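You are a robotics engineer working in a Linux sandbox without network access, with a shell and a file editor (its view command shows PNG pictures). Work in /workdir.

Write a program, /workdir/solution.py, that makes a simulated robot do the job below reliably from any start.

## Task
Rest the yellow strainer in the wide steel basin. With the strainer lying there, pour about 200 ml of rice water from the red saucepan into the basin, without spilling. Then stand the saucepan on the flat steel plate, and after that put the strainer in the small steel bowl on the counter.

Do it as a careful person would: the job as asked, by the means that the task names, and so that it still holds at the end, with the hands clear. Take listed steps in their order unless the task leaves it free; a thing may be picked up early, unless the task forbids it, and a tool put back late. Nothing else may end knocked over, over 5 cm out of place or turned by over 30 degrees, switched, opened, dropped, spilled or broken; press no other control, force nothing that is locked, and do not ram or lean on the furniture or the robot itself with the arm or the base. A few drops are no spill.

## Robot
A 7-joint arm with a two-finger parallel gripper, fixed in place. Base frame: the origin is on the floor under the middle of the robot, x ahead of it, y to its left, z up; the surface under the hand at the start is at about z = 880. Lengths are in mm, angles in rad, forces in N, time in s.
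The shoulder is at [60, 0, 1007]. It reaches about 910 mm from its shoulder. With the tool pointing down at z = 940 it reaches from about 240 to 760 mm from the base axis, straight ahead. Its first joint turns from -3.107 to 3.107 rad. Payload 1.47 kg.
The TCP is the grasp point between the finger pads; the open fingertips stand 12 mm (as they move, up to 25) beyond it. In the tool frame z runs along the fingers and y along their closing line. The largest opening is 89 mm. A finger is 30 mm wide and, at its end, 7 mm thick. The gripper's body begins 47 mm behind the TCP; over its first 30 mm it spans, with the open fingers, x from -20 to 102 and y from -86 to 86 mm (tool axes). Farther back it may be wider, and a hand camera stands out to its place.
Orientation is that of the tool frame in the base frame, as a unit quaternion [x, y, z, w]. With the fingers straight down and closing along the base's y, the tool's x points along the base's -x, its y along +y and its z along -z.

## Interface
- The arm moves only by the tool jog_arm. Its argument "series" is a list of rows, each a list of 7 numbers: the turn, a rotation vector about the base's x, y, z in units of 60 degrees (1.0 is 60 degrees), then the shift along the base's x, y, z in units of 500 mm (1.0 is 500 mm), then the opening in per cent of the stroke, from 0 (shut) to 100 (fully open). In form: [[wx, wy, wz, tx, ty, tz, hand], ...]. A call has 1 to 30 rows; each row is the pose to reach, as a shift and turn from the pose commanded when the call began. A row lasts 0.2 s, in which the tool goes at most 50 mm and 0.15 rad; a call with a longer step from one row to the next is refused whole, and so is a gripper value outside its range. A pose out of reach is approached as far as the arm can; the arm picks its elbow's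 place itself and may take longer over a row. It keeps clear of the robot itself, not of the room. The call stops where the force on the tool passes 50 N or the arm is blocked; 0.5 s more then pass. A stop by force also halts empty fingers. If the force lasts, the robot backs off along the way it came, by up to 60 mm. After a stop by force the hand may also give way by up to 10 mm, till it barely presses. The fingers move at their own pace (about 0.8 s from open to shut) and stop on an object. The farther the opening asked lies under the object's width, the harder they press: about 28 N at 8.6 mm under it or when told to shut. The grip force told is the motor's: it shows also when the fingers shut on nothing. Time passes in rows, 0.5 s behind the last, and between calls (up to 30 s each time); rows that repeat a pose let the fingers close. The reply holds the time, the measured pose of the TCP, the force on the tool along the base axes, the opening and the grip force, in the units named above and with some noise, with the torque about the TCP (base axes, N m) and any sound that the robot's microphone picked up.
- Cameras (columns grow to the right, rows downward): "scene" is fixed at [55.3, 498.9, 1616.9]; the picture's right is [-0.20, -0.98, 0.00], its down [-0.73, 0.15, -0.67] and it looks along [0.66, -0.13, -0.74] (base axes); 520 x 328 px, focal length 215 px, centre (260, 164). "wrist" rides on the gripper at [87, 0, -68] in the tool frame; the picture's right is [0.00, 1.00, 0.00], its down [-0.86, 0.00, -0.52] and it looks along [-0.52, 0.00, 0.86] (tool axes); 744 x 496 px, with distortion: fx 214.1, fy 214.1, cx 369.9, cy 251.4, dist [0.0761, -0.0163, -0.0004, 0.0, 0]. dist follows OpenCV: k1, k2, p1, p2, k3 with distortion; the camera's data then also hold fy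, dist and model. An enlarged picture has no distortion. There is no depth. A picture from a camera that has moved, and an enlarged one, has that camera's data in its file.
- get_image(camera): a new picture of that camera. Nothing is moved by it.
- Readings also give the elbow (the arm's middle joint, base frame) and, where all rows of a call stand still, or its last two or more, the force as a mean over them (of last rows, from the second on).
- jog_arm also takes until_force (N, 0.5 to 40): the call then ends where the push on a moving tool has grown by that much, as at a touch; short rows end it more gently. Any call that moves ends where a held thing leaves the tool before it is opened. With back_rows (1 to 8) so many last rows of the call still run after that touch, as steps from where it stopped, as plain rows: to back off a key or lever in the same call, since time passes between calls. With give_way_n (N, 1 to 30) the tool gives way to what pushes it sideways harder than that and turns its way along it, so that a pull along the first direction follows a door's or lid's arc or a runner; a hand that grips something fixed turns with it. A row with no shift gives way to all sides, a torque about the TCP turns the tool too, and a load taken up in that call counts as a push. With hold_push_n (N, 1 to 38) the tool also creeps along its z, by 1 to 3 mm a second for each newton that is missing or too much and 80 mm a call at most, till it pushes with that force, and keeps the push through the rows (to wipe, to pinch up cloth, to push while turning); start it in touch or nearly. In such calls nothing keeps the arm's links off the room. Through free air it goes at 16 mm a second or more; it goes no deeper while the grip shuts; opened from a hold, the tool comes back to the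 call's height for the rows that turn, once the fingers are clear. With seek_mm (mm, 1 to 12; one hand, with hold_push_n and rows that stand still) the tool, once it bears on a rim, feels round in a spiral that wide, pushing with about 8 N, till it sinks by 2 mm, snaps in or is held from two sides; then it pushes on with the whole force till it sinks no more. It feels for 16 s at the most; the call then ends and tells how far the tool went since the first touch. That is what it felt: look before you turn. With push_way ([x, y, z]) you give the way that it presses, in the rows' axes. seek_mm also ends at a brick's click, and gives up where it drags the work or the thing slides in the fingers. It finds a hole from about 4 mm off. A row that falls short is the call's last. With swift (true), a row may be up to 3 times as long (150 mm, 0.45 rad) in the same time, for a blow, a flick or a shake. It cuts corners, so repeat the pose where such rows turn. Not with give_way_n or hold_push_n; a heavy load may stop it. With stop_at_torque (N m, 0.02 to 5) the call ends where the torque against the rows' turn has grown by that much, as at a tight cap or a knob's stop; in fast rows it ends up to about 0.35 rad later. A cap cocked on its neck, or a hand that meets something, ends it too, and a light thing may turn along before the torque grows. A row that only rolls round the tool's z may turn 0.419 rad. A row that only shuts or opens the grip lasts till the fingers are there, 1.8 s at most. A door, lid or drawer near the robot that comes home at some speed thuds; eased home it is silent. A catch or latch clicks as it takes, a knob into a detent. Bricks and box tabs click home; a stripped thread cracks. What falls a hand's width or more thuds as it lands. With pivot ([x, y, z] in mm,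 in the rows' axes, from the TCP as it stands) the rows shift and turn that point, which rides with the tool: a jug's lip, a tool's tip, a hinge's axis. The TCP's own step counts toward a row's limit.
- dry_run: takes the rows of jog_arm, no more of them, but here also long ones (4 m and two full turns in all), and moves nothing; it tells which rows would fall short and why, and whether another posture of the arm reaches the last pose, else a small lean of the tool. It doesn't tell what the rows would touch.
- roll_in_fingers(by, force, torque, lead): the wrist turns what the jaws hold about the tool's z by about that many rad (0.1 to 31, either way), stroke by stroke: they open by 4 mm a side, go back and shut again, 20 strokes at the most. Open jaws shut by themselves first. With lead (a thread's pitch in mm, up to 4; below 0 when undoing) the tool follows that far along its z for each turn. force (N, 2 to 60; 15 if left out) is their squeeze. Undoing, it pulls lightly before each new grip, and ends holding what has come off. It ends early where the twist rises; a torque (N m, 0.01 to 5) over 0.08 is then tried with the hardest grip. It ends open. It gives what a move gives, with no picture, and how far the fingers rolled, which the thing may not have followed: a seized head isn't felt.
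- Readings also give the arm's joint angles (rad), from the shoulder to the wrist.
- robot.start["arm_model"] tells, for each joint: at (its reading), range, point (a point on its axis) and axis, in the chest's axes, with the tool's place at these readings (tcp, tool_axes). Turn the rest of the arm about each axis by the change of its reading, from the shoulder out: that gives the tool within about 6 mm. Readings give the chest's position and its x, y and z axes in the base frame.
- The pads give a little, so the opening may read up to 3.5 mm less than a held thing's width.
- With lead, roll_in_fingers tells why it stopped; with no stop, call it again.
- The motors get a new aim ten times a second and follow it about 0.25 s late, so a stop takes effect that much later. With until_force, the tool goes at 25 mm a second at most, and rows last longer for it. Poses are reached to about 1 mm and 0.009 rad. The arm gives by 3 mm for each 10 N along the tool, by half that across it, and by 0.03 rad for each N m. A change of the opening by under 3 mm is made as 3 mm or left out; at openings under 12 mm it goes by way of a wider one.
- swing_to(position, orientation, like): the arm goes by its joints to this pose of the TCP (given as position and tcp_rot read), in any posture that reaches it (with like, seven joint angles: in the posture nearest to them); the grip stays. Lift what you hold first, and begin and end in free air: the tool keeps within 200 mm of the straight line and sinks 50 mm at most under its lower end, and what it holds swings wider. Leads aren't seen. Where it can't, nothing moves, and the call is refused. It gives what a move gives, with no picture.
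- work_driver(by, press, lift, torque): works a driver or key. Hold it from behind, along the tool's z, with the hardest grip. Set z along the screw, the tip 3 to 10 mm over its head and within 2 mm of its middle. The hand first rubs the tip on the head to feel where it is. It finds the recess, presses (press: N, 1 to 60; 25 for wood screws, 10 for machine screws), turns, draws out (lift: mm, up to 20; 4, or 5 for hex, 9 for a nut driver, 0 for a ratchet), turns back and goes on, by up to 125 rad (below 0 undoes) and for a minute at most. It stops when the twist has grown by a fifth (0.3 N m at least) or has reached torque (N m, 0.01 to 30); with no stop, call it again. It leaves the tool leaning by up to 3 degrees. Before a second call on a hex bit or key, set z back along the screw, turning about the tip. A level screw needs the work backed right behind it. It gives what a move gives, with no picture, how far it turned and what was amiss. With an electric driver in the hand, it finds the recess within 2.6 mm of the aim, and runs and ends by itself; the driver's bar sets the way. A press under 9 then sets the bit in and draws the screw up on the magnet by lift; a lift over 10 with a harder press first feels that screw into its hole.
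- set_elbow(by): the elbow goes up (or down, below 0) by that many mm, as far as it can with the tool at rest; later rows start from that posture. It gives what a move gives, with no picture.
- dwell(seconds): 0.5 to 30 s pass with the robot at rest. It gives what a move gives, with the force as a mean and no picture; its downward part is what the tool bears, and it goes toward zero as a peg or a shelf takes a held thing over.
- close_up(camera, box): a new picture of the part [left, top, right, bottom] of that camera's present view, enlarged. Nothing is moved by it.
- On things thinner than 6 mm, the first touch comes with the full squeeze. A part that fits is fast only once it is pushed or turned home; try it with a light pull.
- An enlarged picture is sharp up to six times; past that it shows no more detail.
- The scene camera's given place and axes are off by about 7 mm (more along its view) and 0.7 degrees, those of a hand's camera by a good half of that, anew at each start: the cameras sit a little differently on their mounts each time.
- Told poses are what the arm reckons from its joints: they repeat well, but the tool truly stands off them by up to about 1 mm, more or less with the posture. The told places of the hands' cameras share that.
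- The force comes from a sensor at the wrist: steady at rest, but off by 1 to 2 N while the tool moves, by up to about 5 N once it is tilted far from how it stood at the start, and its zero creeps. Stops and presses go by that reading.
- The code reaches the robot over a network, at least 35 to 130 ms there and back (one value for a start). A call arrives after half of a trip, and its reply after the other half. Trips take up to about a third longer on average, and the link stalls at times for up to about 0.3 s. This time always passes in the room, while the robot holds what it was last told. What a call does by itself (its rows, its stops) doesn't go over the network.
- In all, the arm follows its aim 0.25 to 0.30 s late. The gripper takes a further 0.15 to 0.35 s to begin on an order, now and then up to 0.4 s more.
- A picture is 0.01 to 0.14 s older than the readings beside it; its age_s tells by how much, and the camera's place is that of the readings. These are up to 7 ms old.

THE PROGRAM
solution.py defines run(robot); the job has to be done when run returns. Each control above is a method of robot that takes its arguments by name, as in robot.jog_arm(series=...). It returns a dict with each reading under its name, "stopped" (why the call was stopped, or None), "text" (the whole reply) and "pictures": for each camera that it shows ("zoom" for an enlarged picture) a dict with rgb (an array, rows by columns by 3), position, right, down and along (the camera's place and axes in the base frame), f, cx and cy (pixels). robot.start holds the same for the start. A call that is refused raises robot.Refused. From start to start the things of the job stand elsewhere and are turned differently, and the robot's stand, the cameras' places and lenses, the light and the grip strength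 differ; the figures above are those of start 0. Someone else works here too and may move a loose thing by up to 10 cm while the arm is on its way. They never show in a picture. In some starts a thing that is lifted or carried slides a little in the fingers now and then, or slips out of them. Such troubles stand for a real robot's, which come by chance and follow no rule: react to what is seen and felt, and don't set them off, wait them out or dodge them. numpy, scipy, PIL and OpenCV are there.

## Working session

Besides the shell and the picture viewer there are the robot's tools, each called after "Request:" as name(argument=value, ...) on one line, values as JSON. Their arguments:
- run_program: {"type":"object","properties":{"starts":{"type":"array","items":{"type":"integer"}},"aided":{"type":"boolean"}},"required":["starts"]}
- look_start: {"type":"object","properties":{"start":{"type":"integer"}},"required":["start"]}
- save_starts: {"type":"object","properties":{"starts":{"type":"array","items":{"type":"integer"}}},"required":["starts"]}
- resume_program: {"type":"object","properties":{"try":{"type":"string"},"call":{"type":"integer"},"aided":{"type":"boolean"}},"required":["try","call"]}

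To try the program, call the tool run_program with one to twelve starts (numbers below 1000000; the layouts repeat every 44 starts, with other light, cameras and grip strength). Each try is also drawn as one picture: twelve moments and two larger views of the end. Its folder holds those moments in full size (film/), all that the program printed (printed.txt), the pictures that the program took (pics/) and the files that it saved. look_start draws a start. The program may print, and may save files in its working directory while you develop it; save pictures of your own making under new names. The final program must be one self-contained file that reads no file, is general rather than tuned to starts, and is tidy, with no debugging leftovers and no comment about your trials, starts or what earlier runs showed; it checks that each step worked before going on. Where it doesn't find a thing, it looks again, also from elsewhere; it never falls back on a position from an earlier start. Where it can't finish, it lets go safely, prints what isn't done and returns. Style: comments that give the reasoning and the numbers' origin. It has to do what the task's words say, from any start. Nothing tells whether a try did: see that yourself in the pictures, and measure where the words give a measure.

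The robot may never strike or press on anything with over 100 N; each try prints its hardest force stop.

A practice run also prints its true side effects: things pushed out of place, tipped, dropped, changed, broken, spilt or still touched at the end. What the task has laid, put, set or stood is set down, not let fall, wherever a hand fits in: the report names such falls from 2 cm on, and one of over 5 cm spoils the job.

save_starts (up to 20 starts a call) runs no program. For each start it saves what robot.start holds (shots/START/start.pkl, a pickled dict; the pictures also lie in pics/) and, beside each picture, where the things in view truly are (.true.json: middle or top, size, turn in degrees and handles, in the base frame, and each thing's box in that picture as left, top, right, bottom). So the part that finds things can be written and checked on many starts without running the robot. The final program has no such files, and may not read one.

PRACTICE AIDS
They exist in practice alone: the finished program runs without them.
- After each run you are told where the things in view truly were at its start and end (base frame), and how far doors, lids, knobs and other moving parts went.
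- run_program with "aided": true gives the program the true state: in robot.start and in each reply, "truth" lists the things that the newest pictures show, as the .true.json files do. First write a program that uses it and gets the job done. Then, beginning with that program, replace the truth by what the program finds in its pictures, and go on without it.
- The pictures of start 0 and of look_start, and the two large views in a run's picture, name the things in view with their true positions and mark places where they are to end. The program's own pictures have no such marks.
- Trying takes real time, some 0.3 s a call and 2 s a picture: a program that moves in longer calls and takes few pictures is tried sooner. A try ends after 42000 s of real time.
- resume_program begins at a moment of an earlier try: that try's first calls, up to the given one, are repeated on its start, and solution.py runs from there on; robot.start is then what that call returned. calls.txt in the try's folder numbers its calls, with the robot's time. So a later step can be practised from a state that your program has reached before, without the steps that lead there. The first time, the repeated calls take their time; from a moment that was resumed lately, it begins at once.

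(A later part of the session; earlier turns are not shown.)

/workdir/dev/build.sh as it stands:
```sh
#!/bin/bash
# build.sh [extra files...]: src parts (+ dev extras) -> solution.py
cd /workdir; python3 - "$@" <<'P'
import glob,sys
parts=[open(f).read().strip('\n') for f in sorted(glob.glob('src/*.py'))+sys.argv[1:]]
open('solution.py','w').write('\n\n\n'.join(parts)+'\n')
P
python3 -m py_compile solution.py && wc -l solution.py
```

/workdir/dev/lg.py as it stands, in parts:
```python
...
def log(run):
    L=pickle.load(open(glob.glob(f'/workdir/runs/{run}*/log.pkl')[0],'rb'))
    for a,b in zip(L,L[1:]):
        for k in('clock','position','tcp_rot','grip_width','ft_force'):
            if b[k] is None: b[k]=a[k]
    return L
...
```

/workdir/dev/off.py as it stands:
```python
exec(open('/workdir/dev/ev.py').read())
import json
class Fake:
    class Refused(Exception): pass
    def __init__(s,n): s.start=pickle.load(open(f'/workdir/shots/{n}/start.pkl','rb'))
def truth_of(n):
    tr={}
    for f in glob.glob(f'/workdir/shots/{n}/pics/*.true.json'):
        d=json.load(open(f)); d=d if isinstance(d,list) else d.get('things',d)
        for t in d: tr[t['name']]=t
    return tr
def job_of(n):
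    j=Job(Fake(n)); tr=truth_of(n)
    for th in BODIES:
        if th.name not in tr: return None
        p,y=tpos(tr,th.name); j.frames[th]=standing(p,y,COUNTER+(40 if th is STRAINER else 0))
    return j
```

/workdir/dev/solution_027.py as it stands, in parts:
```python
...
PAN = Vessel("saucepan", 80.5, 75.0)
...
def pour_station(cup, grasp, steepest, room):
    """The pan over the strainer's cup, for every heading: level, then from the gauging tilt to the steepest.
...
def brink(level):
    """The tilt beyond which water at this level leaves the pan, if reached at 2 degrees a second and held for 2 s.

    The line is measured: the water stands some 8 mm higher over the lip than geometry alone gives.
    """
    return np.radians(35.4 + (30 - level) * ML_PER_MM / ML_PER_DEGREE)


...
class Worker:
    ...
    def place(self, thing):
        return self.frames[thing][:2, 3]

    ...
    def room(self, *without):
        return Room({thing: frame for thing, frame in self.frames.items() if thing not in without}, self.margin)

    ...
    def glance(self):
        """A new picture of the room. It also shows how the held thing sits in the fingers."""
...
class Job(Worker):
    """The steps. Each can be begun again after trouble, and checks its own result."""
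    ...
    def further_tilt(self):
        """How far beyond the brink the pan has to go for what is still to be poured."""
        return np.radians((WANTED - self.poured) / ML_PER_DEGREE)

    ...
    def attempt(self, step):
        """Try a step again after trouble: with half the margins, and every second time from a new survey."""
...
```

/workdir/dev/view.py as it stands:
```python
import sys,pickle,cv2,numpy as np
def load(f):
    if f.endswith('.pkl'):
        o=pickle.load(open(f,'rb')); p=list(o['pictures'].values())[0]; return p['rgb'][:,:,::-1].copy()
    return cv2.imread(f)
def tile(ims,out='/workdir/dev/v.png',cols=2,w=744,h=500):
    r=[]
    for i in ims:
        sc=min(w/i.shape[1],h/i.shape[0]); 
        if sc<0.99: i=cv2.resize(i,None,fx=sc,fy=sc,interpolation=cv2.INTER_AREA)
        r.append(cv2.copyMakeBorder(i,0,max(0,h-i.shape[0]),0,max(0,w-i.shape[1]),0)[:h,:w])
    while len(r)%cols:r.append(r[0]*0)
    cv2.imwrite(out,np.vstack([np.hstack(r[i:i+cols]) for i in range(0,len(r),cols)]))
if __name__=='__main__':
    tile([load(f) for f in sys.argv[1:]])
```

Request:
run_program(starts=[5,27,90,47,142,187,233,278,323,368,413,458], aided=true)

```text
start 5: the program ran to its end; ended at 260 s after 155 calls; force stops 0; side effects: none; picture: runs/027_start5/film.png
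truly, at the start (base frame, mm): strainer middle [302.0, -339.0, 900.0], turned 146.0 degrees; steel basin middle [744.0, -499.0, 921.0], turned 105.0 degrees; saucepan middle [444.0, 120.0, 922.0], turned 180.0 degrees; steel plate middle [443.0, 353.0, 890.0], turned -158.0 degrees; steel bowl middle [577.0, -64.0, 906.0], turned -170.0 degrees
truly, at the end (base frame, mm): strainer middle [553.0, -38.0, 917.0], turned 135.0 degrees; steel basin middle [744.0, -499.0, 921.0], turned 105.0 degrees; saucepan middle [498.0, 302.0, 926.0], turned -44.0 degrees; steel plate middle [443.0, 353.0, 890.0], turned -158.0 degrees; steel bowl middle [577.0, -64.0, 906.0], turned -170.0 degrees; steel tumbler middle [785.0, -285.0, 928.0], turned -90.0 degrees
truly, parts that move: top drawer unit drawer slides from 0 (shut) to 475 (open) mm: 0 at the start, 0 to 0 on the way, 0 at the end; second drawer unit drawer slides from 0 (shut) to 475 (open) mm: 0 at the start, 0 to 0 on the way, 0 at the end; ceramic hot plate heat dial turns from 210 (shut) to 0 (open) degrees: 210 at the start, 210 to 210 on the way, 210 at the end; dial turns from 0 (shut) to 355 (open) degrees: 1 at the start, 1 to 1 on the way, 1 at the end; kitchen scale tare button slides from 0 (shut) to 2 (open) mm: -0 at the start, -0 to -0 on the way, -0 at the end
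42:str phi-0 r135 tw180 lean-35 w25.2 | 92:sau phi-115 r72 tw158 lean-36 w8.3 | afar6 | L32.1 828g | tip43.5 | L22.4 661g | L20.5 663g | tip41.3 | L17.3 636g | 175:sau phi-115 r70 tw156 lean-34 w7.6 | 231:str phi-0 r135 tw180 lean-35 w25.2 | poured 220 end 260

start 27: the program ran to its end; ended at 290 s after 179 calls; force stops 0; side effects: none; picture: runs/027_start27/film.png
truly, at the start (base frame, mm): strainer middle [647.0, 64.0, 900.0], turned -75.0 degrees; steel basin middle [477.0, 325.0, 919.0], turned -125.0 degrees; saucepan middle [346.0, 490.0, 922.0], turned -134.0 degrees; steel plate middle [250.0, 832.0, 890.0], turned -157.0 degrees; steel bowl middle [671.0, 511.0, 906.0], turned -123.0 degrees
truly, at the end (base frame, mm): strainer middle [637.0, 522.0, 917.0], turned 165.0 degrees; steel basin middle [477.0, 324.0, 919.0], turned -125.0 degrees; saucepan middle [314.0, 779.0, 926.0], turned -30.0 degrees; steel plate middle [250.0, 832.0, 890.0], turned -157.0 degrees; steel bowl middle [671.0, 511.0, 906.0], turned -123.0 degrees; steel tumbler middle [827.0, 424.0, 928.0], turned -45.0 degrees; spray button middle [951.0, 336.0, 1039.0], slid to -0.0 (shut 0.0, open 6.0); funnel middle [859.0, 576.0, 921.0], turned -5.0 degrees; spray head middle [951.0, 336.0, 957.0], turned -45.0 degrees
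truly, parts that move: ceramic hot plate heat dial turns from 210 (shut) to 0 (open) degrees: 210 at the start, 210 to 210 on the way, 210 at the end; kitchen scale tare button slides from 0 (shut) to 2 (open) mm: -0 at the start, -0 to -0 on the way, -0 at the end; spray button slides from 0 (shut) to 6 (open) mm: -0 at the start, -0 to -0 on the way, -0 at the end
  STOP ['jog', 'follow', 'move', 'take'] stopped in row 7: the held thing left the tool; the commanded pose is now the measured one
51:TROUBLE a move ended early (stopped in row 7: the held thing left the tool; th | 91:str phi0 r133 tw180 lean-20 w25.2 | 101:slid 122mm 36deg | 140:slid 14mm 1deg | 140:sau phi-115 r71 tw154 lean-35 w7.6 | 151:slid 41mm 9deg | 158:slid 17mm 3deg | afar6 | afar6 | L35.5 881g | tip40.5 | L25.0 675g | 196:sau phi-115 r71 tw158 lean-24 w8.4 | 254:str phi0 r135 tw180 lean-35 w25.2 | 262:slid 13mm 4deg | poured 195 end 290

start 90: the program ran to its end; ended at 252 s after 155 calls; force stops 0; side effects: none; picture: runs/027_start90/film.png
truly, at the start (base frame, mm): strainer middle [637.0, 150.0, 900.0], turned 29.0 degrees; steel basin middle [428.0, 241.0, 919.0], turned 22.0 degrees; saucepan middle [297.0, 443.0, 922.0], turned 41.0 degrees; steel plate middle [140.0, 701.0, 890.0], turned -78.0 degrees; steel bowl middle [568.0, 420.0, 906.0], turned -32.0 degrees
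truly, at the end (base frame, mm): strainer middle [576.0, 387.0, 917.0], turned -75.0 degrees; steel basin middle [428.0, 241.0, 919.0], turned 22.0 degrees; saucepan middle [73.0, 739.0, 926.0], turned 150.0 degrees; steel plate middle [140.0, 701.0, 890.0], turned -78.0 degrees; steel bowl middle [568.0, 420.0, 906.0], turned -32.0 degrees; steel tumbler middle [792.0, 389.0, 928.0], turned -45.0 degrees; spray button middle [916.0, 301.0, 1039.0], slid to -0.0 (shut 0.0, open 6.0)
truly, parts that move: kitchen scale tare button slides from 0 (shut) to 2 (open) mm: -0 at the start, -0 to -0 on the way, -0 at the end; dial turns from 0 (shut) to 355 (open) degrees: 0 at the start, 0 to 0 on the way, 0 at the end; spray button slides from 0 (shut) to 6 (open) mm: -0 at the start, -0 to -0 on the way, -0 at the end
  DRY row 20, 21, 22, 23, 24, 25, 26, 27, 28, 29, 30 (row 20: the arm would meet the robot's body; short by 1.0 mm and 1.082 r
  DRY row 19, 20, 21, 22, 23, 24, 25, 26, 27, 28 (row 19: the arm would meet the robot's body; short by 1.0 mm and 1.187 rad; 
  DRY row 17, 18, 19, 20, 21, 22, 23, 24 (row 17: the arm would meet the robot's body; short by 1.0 mm and 1.222 rad; another 
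  DRY row 16, 17, 18, 19, 20 (row 16: joint 7 at its end (1 is at the shoulder); short by 1.0 mm and 1.117 rad; another postur
  DRY row 20, 21, 22, 23, 24, 25, 26, 27, 28, 29, 30 (row 20: the arm would meet the robot's body; short by 1.0 mm and 0.977 r
  DRY row 20, 21, 22, 23, 24, 25, 26, 27, 28, 29, 30 (row 20: the arm would meet the robot's body; short by 1.0 mm and 1.082 r
  DRY row 18, 19, 20, 21, 22, 23, 24, 25, 26 (row 18: the arm would meet the robot's body; short by 1.0 mm and 1.117 rad; anot
  DRY row 17, 18, 19, 20, 21, 22 (row 17: joint 7 at its end (1 is at the shoulder); short by 1.0 mm and 1.047 rad; another po
  DRY row 19, 20, 21, 22, 23, 24, 25, 26, 27, 28, 29, 30 (row 19: the arm would meet the robot's body; short by 1.0 mm and 0.9
  DRY row 19, 20, 21, 22, 23, 24, 25, 26, 27, 28, 29, 30 (row 19: the arm would meet the robot's body; short by 1.0 mm and 0.9
  DRY row 18, 19, 20, 21, 22, 23, 24, 25, 26, 27, 28 (row 18: the arm would meet the robot's body; short by 1.0 mm and 1.03 ra
  DRY row 17, 18, 19, 20, 21, 22, 23, 24 (row 17: joint 7 at its end (1 is at the shoulder); short by 1.0 mm and 0.908 rad; an
47:str phi0 r127 tw0 lean-20 w25.2 | afar2 | 97:sau phi115 r72 tw25 lean-0 w4.9 | L35.4 846g | tip40.5 | L21.7 636g | 151:sau phi115 r70 tw25 lean-0 w4.9 | 213:str phi-0 r133 tw180 lean-20 w25.2 | poured 235 end 252

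start 47: the program ran to its end; ended at 286 s after 170 calls; force stops 0; side effects: none; picture: runs/027_start47/film.png
truly, at the start (base frame, mm): strainer middle [391.0, -540.0, 900.0], turned -100.0 degrees; steel basin middle [567.0, -248.0, 919.0], turned 68.0 degrees; saucepan middle [431.0, 60.0, 922.0], turned -164.0 degrees; steel plate middle [375.0, 452.0, 890.0], turned -156.0 degrees; steel bowl middle [809.0, -10.0, 906.0], turned -167.0 degrees
truly, at the end (base frame, mm): strainer middle [791.0, -38.0, 917.0], turned -120.0 degrees; steel basin middle [567.0, -248.0, 919.0], turned 68.0 degrees; saucepan middle [311.0, 415.0, 926.0], turned -151.0 degrees; steel plate middle [375.0, 452.0, 890.0], turned -156.0 degrees; steel bowl middle [809.0, -10.0, 906.0], turned -167.0 degrees; steel tumbler middle [835.0, -285.0, 928.0], turned -90.0 degrees; funnel middle [965.0, -200.0, 921.0], turned -50.0 degrees
truly, parts that move: ceramic hot plate heat dial turns from 210 (shut) to 0 (open) degrees: 210 at the start, 210 to 210 on the way, 210 at the end; top drawer unit drawer slides from 0 (shut) to 475 (open) mm: 0 at the start, 0 to 0 on the way, 0 at the end; second drawer unit drawer slides from 0 (shut) to 475 (open) mm: 0 at the start, 0 to 0 on the way, 0 at the end
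  SOUND ['jog', 'follow', 'go', 'go'] ['heard: thud']
  STOP ['jog', 'follow', 'go', 'go'] stopped in row 1: the held thing left the tool; the commanded pose is now the measured one
47:str phi0 r127 tw0 lean-20 w25.4 | 50:TROUBLE a move ended early (stopped in row 1: the held thing left the tool; th | 88:str phi0 r127 tw0 lean-20 w25.4 | afar4 | 144:sau phi90 r71 tw180 lean0 w5.5 | L35.6 850g | tip40.4 | L22.5 663g | 192:sau phi90 r71 tw179 lean-0 w5.1 | 243:str phi0 r135 tw180 lean-35 w25.4 | 265:slid 13mm 4deg | poured 188 end 286

start 142: the program ran to its end; ended at 312 s after 179 calls; force stops 0; side effects: none; picture: runs/027_start142/film.png
truly, at the start (base frame, mm): strainer middle [303.0, -484.0, 900.0], turned 102.0 degrees; steel basin middle [321.0, -142.0, 919.0], turned -164.0 degrees; saucepan middle [354.0, 326.0, 922.0], turned 104.0 degrees; steel plate middle [647.0, 382.0, 890.0], turned -166.0 degrees; steel bowl middle [645.0, -270.0, 906.0], turned -140.0 degrees
truly, at the end (base frame, mm): strainer middle [644.0, -234.0, 917.0], turned 90.0 degrees; steel basin middle [321.0, -142.0, 919.0], turned -164.0 degrees; saucepan middle [609.0, 451.0, 926.0], turned 118.0 degrees; steel plate middle [647.0, 382.0, 890.0], turned -166.0 degrees; steel bowl middle [645.0, -270.0, 906.0], turned -140.0 degrees; steel tumbler middle [785.0, -285.0, 928.0], turned -90.0 degrees; spray head middle [810.0, -435.0, 957.0], turned -90.0 degrees; teaspoon middle [580.0, -475.0, 887.0], turned 7.0 degrees; spray bottle middle [810.0, -435.0, 947.0], turned -90.0 degrees; comb middle [600.0, -545.0, 882.0], turned -4.0 degrees; funnel middle [915.0, -200.0, 921.0], turned -50.0 degrees; top drawer unit drawer middle [452.0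, -175.0, 755.0], slid to 0.0 (shut 0.0, open 475.0)
truly, parts that move: top drawer unit drawer slides from 0 (shut) to 475 (open) mm: 0 at the start, 0 to 0 on the way, 0 at the end; second drawer unit drawer slides from 0 (shut) to 475 (open) mm: 0 at the start, 0 to 0 on the way, 0 at the end; kitchen scale tare button slides from 0 (shut) to 2 (open) mm: -0 at the start, -0 to -0 on the way, -0 at the end; dial turns from 0 (shut) to 355 (open) degrees: 0 at the start, 0 to 0 on the way, 0 at the end
39:gone ainer | 54:str phi-0 r133 tw180 lean-20 w25.3 | 105:sau phi60 r71 tw-31 lean-0 w4.8 | 116:slid 39mm 8deg | 138:TROUBLE the saucepan slid toward the fingertips | 164:sau phi60 r71 tw-30 lean0 w4.8 | 175:slid 14mm 2deg | L35.4 842g | tip40.5 | L22.7 642g | 217:sau phi60 r71 tw-28 lean-1 w4.8 | 280:str phi0 r133 tw180 lean-20 w25.3 | poured 219 end 312

start 187: the program ran to its end; ended at 239 s after 143 calls; force stops 0; side effects: none; picture: runs/027_start187/film.png
truly, at the start (base frame, mm): strainer middle [420.0, -296.0, 900.0], turned 172.0 degrees; steel basin middle [359.0, -105.0, 919.0], turned 106.0 degrees; saucepan middle [726.0, 322.0, 922.0], turned 80.0 degrees; steel plate middle [482.0, 385.0, 890.0], turned 103.0 degrees; steel bowl middle [756.0, -49.0, 906.0], turned 40.0 degrees
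truly, at the end (base frame, mm): strainer middle [739.0, -78.0, 917.0], turned -120.0 degrees; steel basin middle [359.0, -105.0, 919.0], turned 106.0 degrees; saucepan middle [411.0, 406.0, 926.0], turned 164.0 degrees; steel plate middle [482.0, 385.0, 890.0], turned 103.0 degrees; steel bowl middle [756.0, -49.0, 906.0], turned 39.0 degrees; steel tumbler middle [835.0, -285.0, 928.0], turned -90.0 degrees; funnel middle [965.0, -200.0, 921.0], turned -50.0 degrees
truly, parts that move: top drawer unit drawer slides from 0 (shut) to 475 (open) mm: 0 at the start, 0 to 0 on the way, 0 at the end; kitchen scale tare button slides from 0 (shut) to 2 (open) mm: -0 at the start, -0 to -0 on the way, -0 at the end; spray button slides from 0 (shut) to 6 (open) mm: -0 at the start, -0 to -0 on the way, -0 at the end; dial turns from 0 (shut) to 355 (open) degrees: 0 at the start, 0 to 0 on the way, 0 at the end
45:str phi0 r130 tw180 lean0 w25.2 | 96:sau phi115 r72 tw-155 lean0 w4.8 | L35.2 860g | tip40.7 | L24.4 648g | 147:sau phi115 r70 tw-154 lean2 w4.5 | 173:slid 29mm 6deg | 204:str phi-0 r133 tw180 lean-20 w25.2 | poured 201 end 239

start 233: the program ran to its end; ended at 300 s after 169 calls; force stops 0; side effects: none; picture: runs/027_start233/film.png
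truly, at the start (base frame, mm): strainer middle [592.0, 33.0, 900.0], turned 122.0 degrees; steel basin middle [353.0, 243.0, 919.0], turned -136.0 degrees; saucepan middle [426.0, 608.0, 922.0], turned 50.0 degrees; steel plate middle [87.0, 621.0, 890.0], turned -162.0 degrees; steel bowl middle [685.0, 292.0, 906.0], turned 91.0 degrees
truly, at the end (base frame, mm): strainer middle [685.0, 260.0, 917.0], turned -90.0 degrees; steel basin middle [353.0, 243.0, 919.0], turned -136.0 degrees; saucepan middle [161.0, 625.0, 926.0], turned 4.0 degrees; steel plate middle [87.0, 621.0, 890.0], turned -162.0 degrees; steel bowl middle [685.0, 292.0, 906.0], turned 91.0 degrees; spray button middle [916.0, 301.0, 1039.0], slid to -0.0 (shut 0.0, open 6.0); steel tumbler middle [792.0, 389.0, 928.0], turned -45.0 degrees; spray head middle [916.0, 301.0, 957.0], turned -45.0 degrees; teaspoon middle [781.0, 110.0, 887.0], turned 52.0 degrees; spray bottle middle [916.0, 301.0, 947.0], turned -45.0 degrees; comb middle [845.0, 75.0, 882.0], turned 41.0 degrees; funnel middle [824.0, 541.0, 921.0], turned -5.0 degrees
truly, parts that move: spray button slides from 0 (shut) to 6 (open) mm: -0 at the start, -0 to -0 on the way, -0 at the end; kitchen scale tare button slides from 0 (shut) to 2 (open) mm: -0 at the start, -0 to -0 on the way, -0 at the end; dial turns from 0 (shut) to 355 (open) degrees: 0 at the start, 0 to 0 on the way, 0 at the end
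44:str phi0 r133 tw180 lean-20 w25.2 | 99:slid 26mm 4deg | 99:sau phi-115 r73 tw-25 lean-0 w8.1 | 123:TROUBLE the saucepan slid toward the fingertips | 152:slid 31mm 4deg | 152:sau phi-115 r73 tw-26 lean-1 w8.4 | L36.1 809g | tip39.9 | L23.1 616g | 203:sau phi-115 r73 tw-26 lean-1 w8.4 | 261:str phi0 r133 tw180 lean-20 w25.2 | poured 194 end 300

start 278: the program ran to its end; ended at 225 s after 137 calls; force stops 0; side effects: none; picture: runs/027_start278/film.png
truly, at the start (base frame, mm): strainer middle [302.0, -409.0, 900.0], turned 99.0 degrees; steel basin middle [442.0, -145.0, 919.0], turned -94.0 degrees; saucepan middle [403.0, 132.0, 922.0], turned -174.0 degrees; steel plate middle [622.0, 390.0, 890.0], turned -152.0 degrees; steel bowl middle [762.0, 34.0, 906.0], turned 25.0 degrees
truly, at the end (base frame, mm): strainer middle [745.0, 62.0, 917.0], turned 120.0 degrees; steel basin middle [442.0, -145.0, 919.0], turned -94.0 degrees; saucepan middle [550.0, 371.0, 926.0], turned -166.0 degrees; steel plate middle [622.0, 390.0, 890.0], turned -152.0 degrees; steel bowl middle [762.0, 34.0, 906.0], turned 25.0 degrees; steel tumbler middle [785.0, -285.0, 928.0], turned -90.0 degrees; funnel middle [915.0, -200.0, 921.0], turned -50.0 degrees
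truly, parts that move: top drawer unit drawer slides from 0 (shut) to 475 (open) mm: 0 at the start, 0 to 0 on the way, 0 at the end; second drawer unit drawer slides from 0 (shut) to 475 (open) mm: 0 at the start, 0 to 0 on the way, 0 at the end; dial turns from 0 (shut) to 355 (open) degrees: 0 at the start, 0 to 0 on the way, 0 at the end; kitchen scale tare button slides from 0 (shut) to 2 (open) mm: -0 at the start, -0 to -0 on the way, -0 at the end
  177 loc rainer [ 445. -147.  934.] h120 t17 err 5 0 t18
42:str phi0 r133 tw180 lean-20 w25.1 | 87:sau phi90 r71 tw-180 lean-0 w5.7 | L35.5 801g | tip40.5 | L22.9 587g | 134:sau phi90 r71 tw-180 lean-0 w5.7 | 190:str phi-0 r133 tw180 lean-20 w25.1 | poured 222 end 225

start 323: the program ran to its end; ended at 248 s after 143 calls; force stops 0; side effects: none; picture: runs/027_start323/film.png
truly, at the start (base frame, mm): strainer middle [564.0, 84.0, 900.0], turned -129.0 degrees; steel basin middle [315.0, 319.0, 919.0], turned 117.0 degrees; saucepan middle [482.0, 553.0, 922.0], turned 148.0 degrees; steel plate middle [201.0, 725.0, 890.0], turned 121.0 degrees; steel bowl middle [673.0, 311.0, 906.0], turned -151.0 degrees
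truly, at the end (base frame, mm): strainer middle [673.0, 278.0, 917.0], turned -90.0 degrees; steel basin middle [315.0, 319.0, 919.0], turned 117.0 degrees; saucepan middle [127.0, 704.0, 926.0], turned -165.0 degrees; steel plate middle [201.0, 725.0, 890.0], turned 121.0 degrees; steel bowl middle [673.0, 311.0, 906.0], turned -151.0 degrees; steel tumbler middle [792.0, 389.0, 928.0], turned -45.0 degrees; spray head middle [916.0, 301.0, 957.0], turned -45.0 degrees; teaspoon middle [781.0, 110.0, 887.0], turned 52.0 degrees; spray bottle middle [916.0, 301.0, 947.0], turned -45.0 degrees; funnel middle [824.0, 541.0, 921.0], turned -5.0 degrees; comb middle [845.0, 75.0, 882.0], turned 41.0 degrees; jar lid middle [944.0, 513.0, 982.0], turned -45.0 degrees
truly, parts that move: kitchen scale tare button slides from 0 (shut) to 2 (open) mm: -0 at the start, -0 to -0 on the way, -0 at the end; dial turns from 0 (shut) to 355 (open) degrees: 0 at the start, 0 to 0 on the way, 0 at the end
48:str phi0 r133 tw180 lean-20 w25.2 | 98:sau phi90 r71 tw-180 lean-1 w5.4 | L34.5 885g | tip41.3 | L19.0 661g | 156:sau phi90 r71 tw-179 lean-1 w5.1 | 210:str phi0 r133 tw180 lean-20 w25.2 | poured 224 end 248

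start 368: the program ran to its end; ended at 274 s after 165 calls; force stops 0; side effects: none; picture: runs/027_start368/film.png
truly, at the start (base frame, mm): strainer middle [636.0, 182.0, 900.0], turned -128.0 degrees; steel basin middle [383.0, 267.0, 919.0], turned -171.0 degrees; saucepan middle [158.0, 404.0, 922.0], turned -142.0 degrees; steel plate middle [34.0, 639.0, 890.0], turned 157.0 degrees; steel bowl middle [475.0, 543.0, 906.0], turned -129.0 degrees
truly, at the end (base frame, mm): strainer middle [493.0, 514.0, 917.0], turned -60.0 degrees; steel basin middle [383.0, 267.0, 919.0], turned -171.0 degrees; saucepan middle [74.0, 574.0, 926.0], turned -59.0 degrees; steel plate middle [34.0, 639.0, 890.0], turned 157.0 degrees; steel bowl middle [475.0, 543.0, 906.0], turned -129.0 degrees; steel tumbler middle [756.0, 425.0, 928.0], turned -45.0 degrees
truly, parts that move: dial turns from 0 (shut) to 355 (open) degrees: 0 at the start, 0 to 0 on the way, 0 at the end; ceramic hot plate heat dial turns from 210 (shut) to 0 (open) degrees: 210 at the start, 210 to 210 on the way, 210 at the end; kitchen scale tare button slides from 0 (shut) to 2 (open) mm: -0 at the start, -0 to -0 on the way, -0 at the end; spray button slides from 0 (shut) to 6 (open) mm: -0 at the start, -0 to -0 on the way, -0 at the end
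  STOP ['jog', 'follow', 'move', 'take'] stopped in row 7: the held thing left the tool; the commanded pose is now the measured one
  110 loc rainer [381. 263. 929.] h-108 t20 err 5 -3 t19
  226 loc rainer [382. 263. 929.] h-108 t20 err 5 -3 t19
38:gone ainer | 54:TROUBLE a move ended early (stopped in row 7: the held thing left the tool; th | 88:str phi-0 r133 tw180 lean-20 w25.2 | 132:sau phi-90 r72 tw180 lean-0 w5.6 | L37.5 789g | tip38.6 | L27.4 614g | 184:sau phi-90 r71 tw-180 lean-2 w5.6 | 239:str phi0 r133 tw180 lean-20 w25.2 | poured 180 end 274

start 413: the program ran to its end; ended at 252 s after 145 calls; force stops 0; side effects: none; picture: runs/027_start413/film.png
truly, at the start (base frame, mm): strainer middle [291.0, -550.0, 900.0], turned -68.0 degrees; steel basin middle [387.0, -223.0, 919.0], turned 4.0 degrees; saucepan middle [517.0, 50.0, 922.0], turned 10.0 degrees; steel plate middle [352.0, 385.0, 890.0], turned -1.0 degrees; steel bowl middle [837.0, -49.0, 906.0], turned 138.0 degrees
truly, at the end (base frame, mm): strainer middle [814.0, -72.0, 917.0], turned -134.0 degrees; steel basin middle [387.0, -223.0, 919.0], turned 4.0 degrees; saucepan middle [309.0, 448.0, 926.0], turned 124.0 degrees; steel plate middle [352.0, 385.0, 890.0], turned -1.0 degrees; steel bowl middle [837.0, -49.0, 906.0], turned 138.0 degrees; steel tumbler middle [785.0, -335.0, 928.0], turned -90.0 degrees; funnel middle [915.0, -250.0, 921.0], turned -50.0 degrees
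truly, parts that move: top drawer unit drawer slides from 0 (shut) to 475 (open) mm: 0 at the start, 0 to 0 on the way, 0 at the end; spray button slides from 0 (shut) to 6 (open) mm: -0 at the start, -0 to -0 on the way, -0 at the end; kitchen scale tare button slides from 0 (shut) to 2 (open) mm: -0 at the start, -0 to -0 on the way, -0 at the end
44:str phi0 r127 tw-0 lean-20 w25.2 | afar6 | 101:sau phi90 r72 tw0 lean-0 w5.6 | L33.4 858g | tip42.3 | L21.8 616g | 154:sau phi90 r72 tw1 lean-4 w6.0 | 169:slid 11mm 3deg | 181:slid 15mm 4deg | 212:str phi0 r133 tw180 lean-20 w25.2 | poured 220 end 252

start 458: the program ran to its end; ended at 238 s after 146 calls; force stops 0; side effects: none; picture: runs/027_start458/film.png
truly, at the start (base frame, mm): strainer middle [500.0, -370.0, 900.0], turned -177.0 degrees; steel basin middle [338.0, -144.0, 919.0], turned 106.0 degrees; saucepan middle [747.0, 153.0, 922.0], turned 20.0 degrees; steel plate middle [376.0, 380.0, 890.0], turned -168.0 degrees; steel bowl middle [746.0, -105.0, 906.0], turned 41.0 degrees
truly, at the end (base frame, mm): strainer middle [737.0, -77.0, 917.0], turned 105.0 degrees; steel basin middle [338.0, -144.0, 919.0], turned 106.0 degrees; saucepan middle [433.0, 326.0, 926.0], turned -44.0 degrees; steel plate middle [376.0, 380.0, 890.0], turned -168.0 degrees; steel bowl middle [746.0, -105.0, 906.0], turned 41.0 degrees; steel tumbler middle [785.0, -285.0, 928.0], turned -90.0 degrees; funnel middle [915.0, -200.0, 921.0], turned -50.0 degrees; spray button middle [810.0, -435.0, 1039.0], slid to -0.0 (shut 0.0, open 6.0); spray head middle [810.0, -435.0, 957.0], turned -90.0 degrees; jar lid middle [980.0, -305.0, 982.0], turned -90.0 degrees; spray bottle middle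 [810.0, -435.0, 947.0], turned -90.0 degrees; rice jar middle [980.0, -305.0, 933.0], turned -90.0 degrees
truly, parts that move: spray button slides from 0 (shut) to 6 (open) mm: -0 at the start, -0 to -0 on the way, -0 at the end; kitchen scale tare button slides from 0 (shut) to 2 (open) mm: -0 at the start, -0 to -0 on the way, -0 at the end
40:str phi-0 r133 tw180 lean-20 w25.2 | 91:sau phi115 r71 tw26 lean-0 w4.9 | L35.4 864g | tip40.6 | L22.4 656g | 144:sau phi115 r71 tw26 lean-0 w4.9 | 199:str phi-0 r133 tw180 lean-20 w25.2 | poured 224 end 238
```

```bash
cd /workdir; cat dev/t14.py; cat dev/replay.py; cat > dev/t26.py <<'P'
import pickle,glob,numpy as np,sys
for f in sorted(glob.glob(f'/workdir/runs/{sys.argv[1]}*/log.pkl')):
    L=pickle.load(open(f,'rb')); out=[]; P=[e for e in L if 'job' in e]
    for a,b in zip(P,P[1:]):
        if a['job']['level']!=b['job']['level']: out.append(f"{a['clock']:.0f}{'g' if 'gauge' in a['stack'] else 's'}:{b['job']['level']:.1f}")
    print(f.split('/')[-2],*out)
P
python3 dev/t26.py 027
```

```text
exec(open('/workdir/dev/replay.py').read())
def body_centre(F):
    return apply(F,[76,0,42])
for r in sys.argv[1].split(','):
    L=log(r+'/'[:0]) if False else pickle.load(open(f'/workdir/runs/{r}/log.pkl','rb')); print(r); ims=[]
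    for i,e in enumerate(L):
        if 'pic' in e and e['call']=='get_image' and e['camera']=='wrist':
            t=truth(e).get('saucepan'); j=job_at(e); v,tool=j.picture()
            if e['job']['held']=='saucepan':
                F=tool@np.linalg.inv(j.grasp); f=find_pan_in_hand(v,F,j.grasp,j.level,0.01 if 'gauge' in e['stack'] else 0.15)
            elif 'still_there' in e['stack'] and t and np.linalg.norm(tool[:2,3]-j.place(PAN))<130 and 'take' in e['stack'] and e['grip_width']<40:
                F=j.frames[PAN]; f=find_pan_in_hand(v,F,shift([72,0,46]),j.level,0.05)
            else: continue
            if not f: print('  ',i,'none'); continue
            print('  ',i,round(e['clock']),e['stack'][1:3],f"L{f[1]:.1f} tilt {np.degrees(tilt_of(f[0])):.1f} true {t and t['tilt']}",t and ((np.array(t['centre'])-body_centre(f[0]))@f[0][:3,:3]).round(),'pinch',(np.linalg.inv(f[0])@tool)[:3,3].round(),'w',e['grip_width'])
            im=bgr(e); draw(im,v,apply(f[0],pan_circles(f[1],f[0][2,:3]))[[0,3]][:,::2]); ims.append((i,im))
    if len(sys.argv)>2: tile([im for i,im in ims if str(i) in sys.argv[2].split(',')])
exec(open('/workdir/dev/off.py').read()); exec(open('/workdir/dev/lg.py').read().split("from view import tile")[1].split("if __name__")[0])
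from view import tile
N={t.name:t for t in BODIES}
def job_at(e,n=0):
    j=Job(Fake(n)); j.frames={N[k]:v.copy() for k,v in e['job']['frames'].items()}; j.held=N.get(e['job']['held']); j.grasp=e['job']['grasp']; j.camera_error=e['job']['err']
    j.arm.reply=e; j.arm.pose=pose(e); j.robot.get_image=lambda camera:{'pictures':{camera:{**e['pic'],'rgb':rgb(e)}}}; j.level=e['job'].get('level',36)
    return j
027_start142 97s:37.3 156s:35.8 191g:35.4 215g:22.7 258s:22.0
027_start187 88s:36.7 122g:35.2 145g:24.4 183s:21.8
027_start233 90s:37.5 143s:36.6 176g:36.1 200g:23.1 242s:22.3
027_start27 132s:38.5 170g:35.5 194g:25.0 231s:23.5
027_start278 79s:37.2 108g:35.5 131g:22.9 168s:22.7
027_start323 90s:37.4 130g:34.5 154g:19.0 191s:21.0
027_start368 124s:37.5 158g:37.5 181g:27.4 216s:24.2
027_start413 92s:38.4 126g:33.4 152g:21.8 192s:20.5
027_start458 83s:37.5 119g:35.4 142g:22.4 175s:22.3
027_start47 136s:37.7 166g:35.6 190g:22.5 220s:22.9
027_start5 84s:38.4 120g:32.1 144g:22.4 152g:20.5 172g:17.3 207s:22.2
027_start90 89s:37.7 126g:35.4 149g:21.7 192s:19.5
```

```bash
cd /workdir; cat dev/exp_w.py dev/exp_g.py | head -80; python3 - <<'P'
import pickle
L=pickle.load(open('runs/027_start90/log.pkl','rb'))
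for e in L[::-1]:
    t=[x for x in (e.get('truth') or []) if x['name'] in('saucepan','steel basin')]
    if len(t)==2: print(t); break
P
```

```text
def run(robot):
    np.set_printoptions(precision=2,suppress=True,linewidth=200)
    job=Job(robot); job.unfold(); arm=job.arm; P=arm.pose.copy()
    for name,d,still in (('z1',[0,0,1],2),('z3',[0,0,3],2),('x2',[2,0,0],2),('z.3',[0,0,.3],2),('z1s4',[0,0,1],4),('none',[0,0,0],2),('z-2',[0,0,-2],3)):
        out=[];o2=[]; t=arm.reply['clock']
        for k in range(14):
            arm.jog(np.array([shift(np.array(d,float))@P]+[P]*(1+still)))
            out.append(arm.reply['ft_force'][2]); o2.append((arm.reply.get('mean force') or [0,0,9])[2])
        print(name,round((arm.reply['clock']-t)/14,1),'ft',np.array(out),'sd %.2f'%np.std(out)); print('    mean',np.array(o2),'m %.2f sd %.2f'%(np.mean(o2),np.std(o2)))
_pg=pan_grasps
def pan_grasps(): return [(g,c) for g,c in _pg() if abs(abs(np.degrees(np.arctan2(g[1,3],g[0,3])))-90)<5]
def _run(robot):
    job=Job(robot)
    for step in (job.survey, job.rest_strainer_in_basin): job.attempt(step)
    job.take_pan([job.pouring, job.on_plate])
    robot.close_up(camera='wrist',box=[270,250,470,400]); T=job.arm.pose
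    v0=View(robot.start['pictures']['scene']); u=v0.project(T[:3,3]); robot.close_up(camera='scene',box=[int(u[0]-39),int(u[1]-27),int(u[0]+39),int(u[1]+27)])
    job.approach(BASIN, lambda: job.pouring(job.grasp))
[{'name': 'steel basin', 'centre': [428.0, 241.0, 919.0], 'size': [199.0, 199.0, 79.0], 'yaw': 22.0, 'tilt': 0, 'foot_top_z': [880.0, 959.0]}, {'name': 'saucepan', 'centre': [73.0, 739.0, 926.0], 'size': [313.0, 161.0, 84.0], 'yaw': 150.0, 'tilt': 0, 'foot_top_z': [884.0, 968.0], 'handles': [[-4.0, 783.0, 957.0]]}]
```

```bash
cd /workdir
cat > dev/exp_spill.py <<'P'
def _run(robot):
    job=Job(robot); job.attempt(job.survey)
    spot=job.place(PAN).copy()
    Job.strainer_lies_in=lambda s,v: True
    def pouring(s,grasp,into=None):
        frames,costs=pour_station(spot,grasp,brink(s.level)+s.further_tilt()+np.radians(7),s.room(PAN))
        frames[...,2,3]+=25
        return frames@grasp,costs,[]
    Job.pouring=pouring
    job.attempt(job.pour); job.attempt(job.stand_pan_on_plate); job.glance()
    raise RuntimeError('calibration only')
_run2=run
def run(robot):
    _run2(robot); raise RuntimeError('calibration only')
P
dev/build.sh dev/hook.py dev/exp_spill.py
```

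```text
1771 solution.py
```

Request:
run_program(starts=[90,368,323,187], aided=true)

```text
start 90: the program crashed; ended at 149 s after 74 calls; force stops 0; side effects: spilled 201 ml or g; something was spilt; picture: runs/028_start90/film.png
truly, at the start (base frame, mm): strainer middle [637.0, 150.0, 900.0], turned 29.0 degrees; steel basin middle [428.0, 241.0, 919.0], turned 22.0 degrees; saucepan middle [297.0, 443.0, 922.0], turned 41.0 degrees; steel plate middle [140.0, 701.0, 890.0], turned -78.0 degrees; steel bowl middle [568.0, 420.0, 906.0], turned -32.0 degrees
truly, at the end (base frame, mm): strainer middle [637.0, 150.0, 900.0], turned 29.0 degrees; steel basin middle [428.0, 241.0, 919.0], turned 22.0 degrees; saucepan middle [67.0, 722.0, 926.0], turned 164.0 degrees; steel plate middle [140.0, 701.0, 890.0], turned -78.0 degrees; steel bowl middle [568.0, 420.0, 906.0], turned -32.0 degrees; kitchen scale middle [-18.0, 923.0, 889.0], turned -43.0 degrees
truly, parts that move: kitchen scale tare button slides from 0 (shut) to 2 (open) mm: -0 at the start, -0 to -0 on the way, -0 at the end
Traceback (most recent call last):
  File "solution.py", line 1753, in run
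    try: _run(r)
         ~~~~^^^
  File "solution.py", line 1768, in _run
    raise RuntimeError('calibration only')
RuntimeError: calibration only

41:sau phi90 r71 tw-1 lean-1 w5.6 | afar4 | L35.2 813g | tip40.7 | L21.8 624g | 105:sau phi90 r71 tw-0 lean-1 w5.2 | poured 190 end 149
Traceback (most recent call last):
  File "solution.py", line 1771, in run
    _run2(robot); raise RuntimeError('calibration only')
                  ^^^^^^^^^^^^^^^^^^^^^^^^^^^^^^^^^^^^^^
RuntimeError: calibration only

start 368: the program crashed; ended at 268 s after 135 calls; force stops 0; side effects: spilled 197 ml or g; something was spilt; picture: runs/028_start368/film.png
truly, at the start (base frame, mm): strainer middle [636.0, 182.0, 900.0], turned -128.0 degrees; steel basin middle [383.0, 267.0, 919.0], turned -171.0 degrees; saucepan middle [158.0, 404.0, 922.0], turned -142.0 degrees; steel plate middle [34.0, 639.0, 890.0], turned 157.0 degrees; steel bowl middle [475.0, 543.0, 906.0], turned -129.0 degrees
truly, at the end (base frame, mm): strainer middle [636.0, 182.0, 900.0], turned -128.0 degrees; steel basin middle [383.0, 267.0, 919.0], turned -171.0 degrees; saucepan middle [62.0, 569.0, 926.0], turned -67.0 degrees; steel plate middle [34.0, 639.0, 890.0], turned 157.0 degrees; steel bowl middle [475.0, 543.0, 906.0], turned -129.0 degrees
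truly, parts that move: kitchen scale tare button slides from 0 (shut) to 2 (open) mm: -0 at the start, -0 to -0 on the way, -0 at the end; dial turns from 0 (shut) to 355 (open) degrees: 0 at the start, 0 to 0 on the way, 0 at the end
Traceback (most recent call last):
  File "solution.py", line 1753, in run
    try: _run(r)
         ~~~~^^^
  File "solution.py", line 1768, in _run
    raise RuntimeError('calibration only')
RuntimeError: calibration only

41:sau phi-90 r72 tw180 lean-0 w5.6 | 55:slid 27mm 5deg | 71:slid 26mm 5deg | 71:gone basin | 97:slid 47mm 9deg | 97:gone basin | 115:TROUBLE the saucepan slid toward the fingertips | 140:sau phi-90 r71 tw179 lean-0 w4.9 | 170:slid 13mm 3deg | 170:gone basin | 198:slid 11mm 2deg | 198:gone basin | afar0 | L37.7 746g | tip38.5 | L23.2 546g | 235:sau phi-90 r72 tw180 lean4 w5.6 | poured 200 end 267
Traceback (most recent call last):
  File "solution.py", line 1771, in run
    _run2(robot); raise RuntimeError('calibration only')
                  ^^^^^^^^^^^^^^^^^^^^^^^^^^^^^^^^^^^^^^
RuntimeError: calibration only

start 323: the program crashed; ended at 173 s after 97 calls; force stops 0; side effects: spilled 201 ml or g; something was spilt; picture: runs/028_start323/film.png
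truly, at the start (base frame, mm): strainer middle [564.0, 84.0, 900.0], turned -129.0 degrees; steel basin middle [315.0, 319.0, 919.0], turned 117.0 degrees; saucepan middle [482.0, 553.0, 922.0], turned 148.0 degrees; steel plate middle [201.0, 725.0, 890.0], turned 121.0 degrees; steel bowl middle [673.0, 311.0, 906.0], turned -151.0 degrees
truly, at the end (base frame, mm): strainer middle [564.0, 84.0, 900.0], turned -129.0 degrees; steel basin middle [315.0, 319.0, 919.0], turned 117.0 degrees; saucepan middle [181.0, 652.0, 926.0], turned -105.0 degrees; steel plate middle [201.0, 725.0, 890.0], turned 121.0 degrees; steel bowl middle [673.0, 311.0, 906.0], turned -151.0 degrees; kitchen scale tare button middle [-36.0, 822.0, 899.0], slid to -0.0 (shut 0.0, open 2.0); kitchen scale middle [-18.0, 923.0, 889.0], turned -43.0 degrees
truly, parts that move: dial turns from 0 (shut) to 355 (open) degrees: 0 at the start, 0 to 0 on the way, 0 at the end; kitchen scale tare button slides from 0 (shut) to 2 (open) mm: -0 at the start, -0 to -0 on the way, -0 at the end
Traceback (most recent call last):
  File "solution.py", line 1753, in run
    try: _run(r)
         ~~~~^^^
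  File "solution.py", line 1768, in _run
    raise RuntimeError('calibration only')
RuntimeError: calibration only

48:sau phi90 r72 tw179 lean-15 w6.8 | afar0 | L35.1 869g | tip40.8 | L24.9 738g | L24.8 718g | tip40.8 | L21.7 661g | 141:sau phi90 r72 tw-180 lean-15 w6.1 | 161:slid 11mm 2deg | poured 187 end 172
Traceback (most recent call last):
  File "solution.py", line 1771, in run
    _run2(robot); raise RuntimeError('calibration only')
                  ^^^^^^^^^^^^^^^^^^^^^^^^^^^^^^^^^^^^^^
RuntimeError: calibration only

start 187: the program crashed; ended at 132 s after 74 calls; force stops 0; side effects: spilled 186 ml or g; something was spilt; picture: runs/028_start187/film.png
truly, at the start (base frame, mm): strainer middle [420.0, -296.0, 900.0], turned 172.0 degrees; steel basin middle [359.0, -105.0, 919.0], turned 106.0 degrees; saucepan middle [726.0, 322.0, 922.0], turned 80.0 degrees; steel plate middle [482.0, 385.0, 890.0], turned 103.0 degrees; steel bowl middle [756.0, -49.0, 906.0], turned 40.0 degrees
truly, at the end (base frame, mm): strainer middle [420.0, -296.0, 900.0], turned 172.0 degrees; steel basin middle [359.0, -105.0, 919.0], turned 106.0 degrees; saucepan middle [412.0, 409.0, 926.0], turned 162.0 degrees; steel plate middle [482.0, 385.0, 890.0], turned 103.0 degrees; steel bowl middle [756.0, -49.0, 906.0], turned 40.0 degrees; kitchen scale middle [640.0, 665.0, 889.0], turned -88.0 degrees
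truly, parts that move: kitchen scale tare button slides from 0 (shut) to 2 (open) mm: -0 at the start, -0 to -0 on the way, -0 at the end
Traceback (most recent call last):
  File "solution.py", line 1753, in run
    try: _run(r)
         ~~~~^^^
  File "solution.py", line 1768, in _run
    raise RuntimeError('calibration only')
RuntimeError: calibration only

43:sau phi115 r71 tw-155 lean-14 w5.7 | 55:slid 20mm 5deg | no basin | afar3 | L35.5 869g | tip40.5 | L21.7 669g | 104:sau phi115 r70 tw-156 lean-5 w5.1 | 116:slid 18mm 4deg | poured 200 end 132
Traceback (most recent call last):
  File "solution.py", line 1771, in run
    _run2(robot); raise RuntimeError('calibration only')
                  ^^^^^^^^^^^^^^^^^^^^^^^^^^^^^^^^^^^^^^
RuntimeError: calibration only
```

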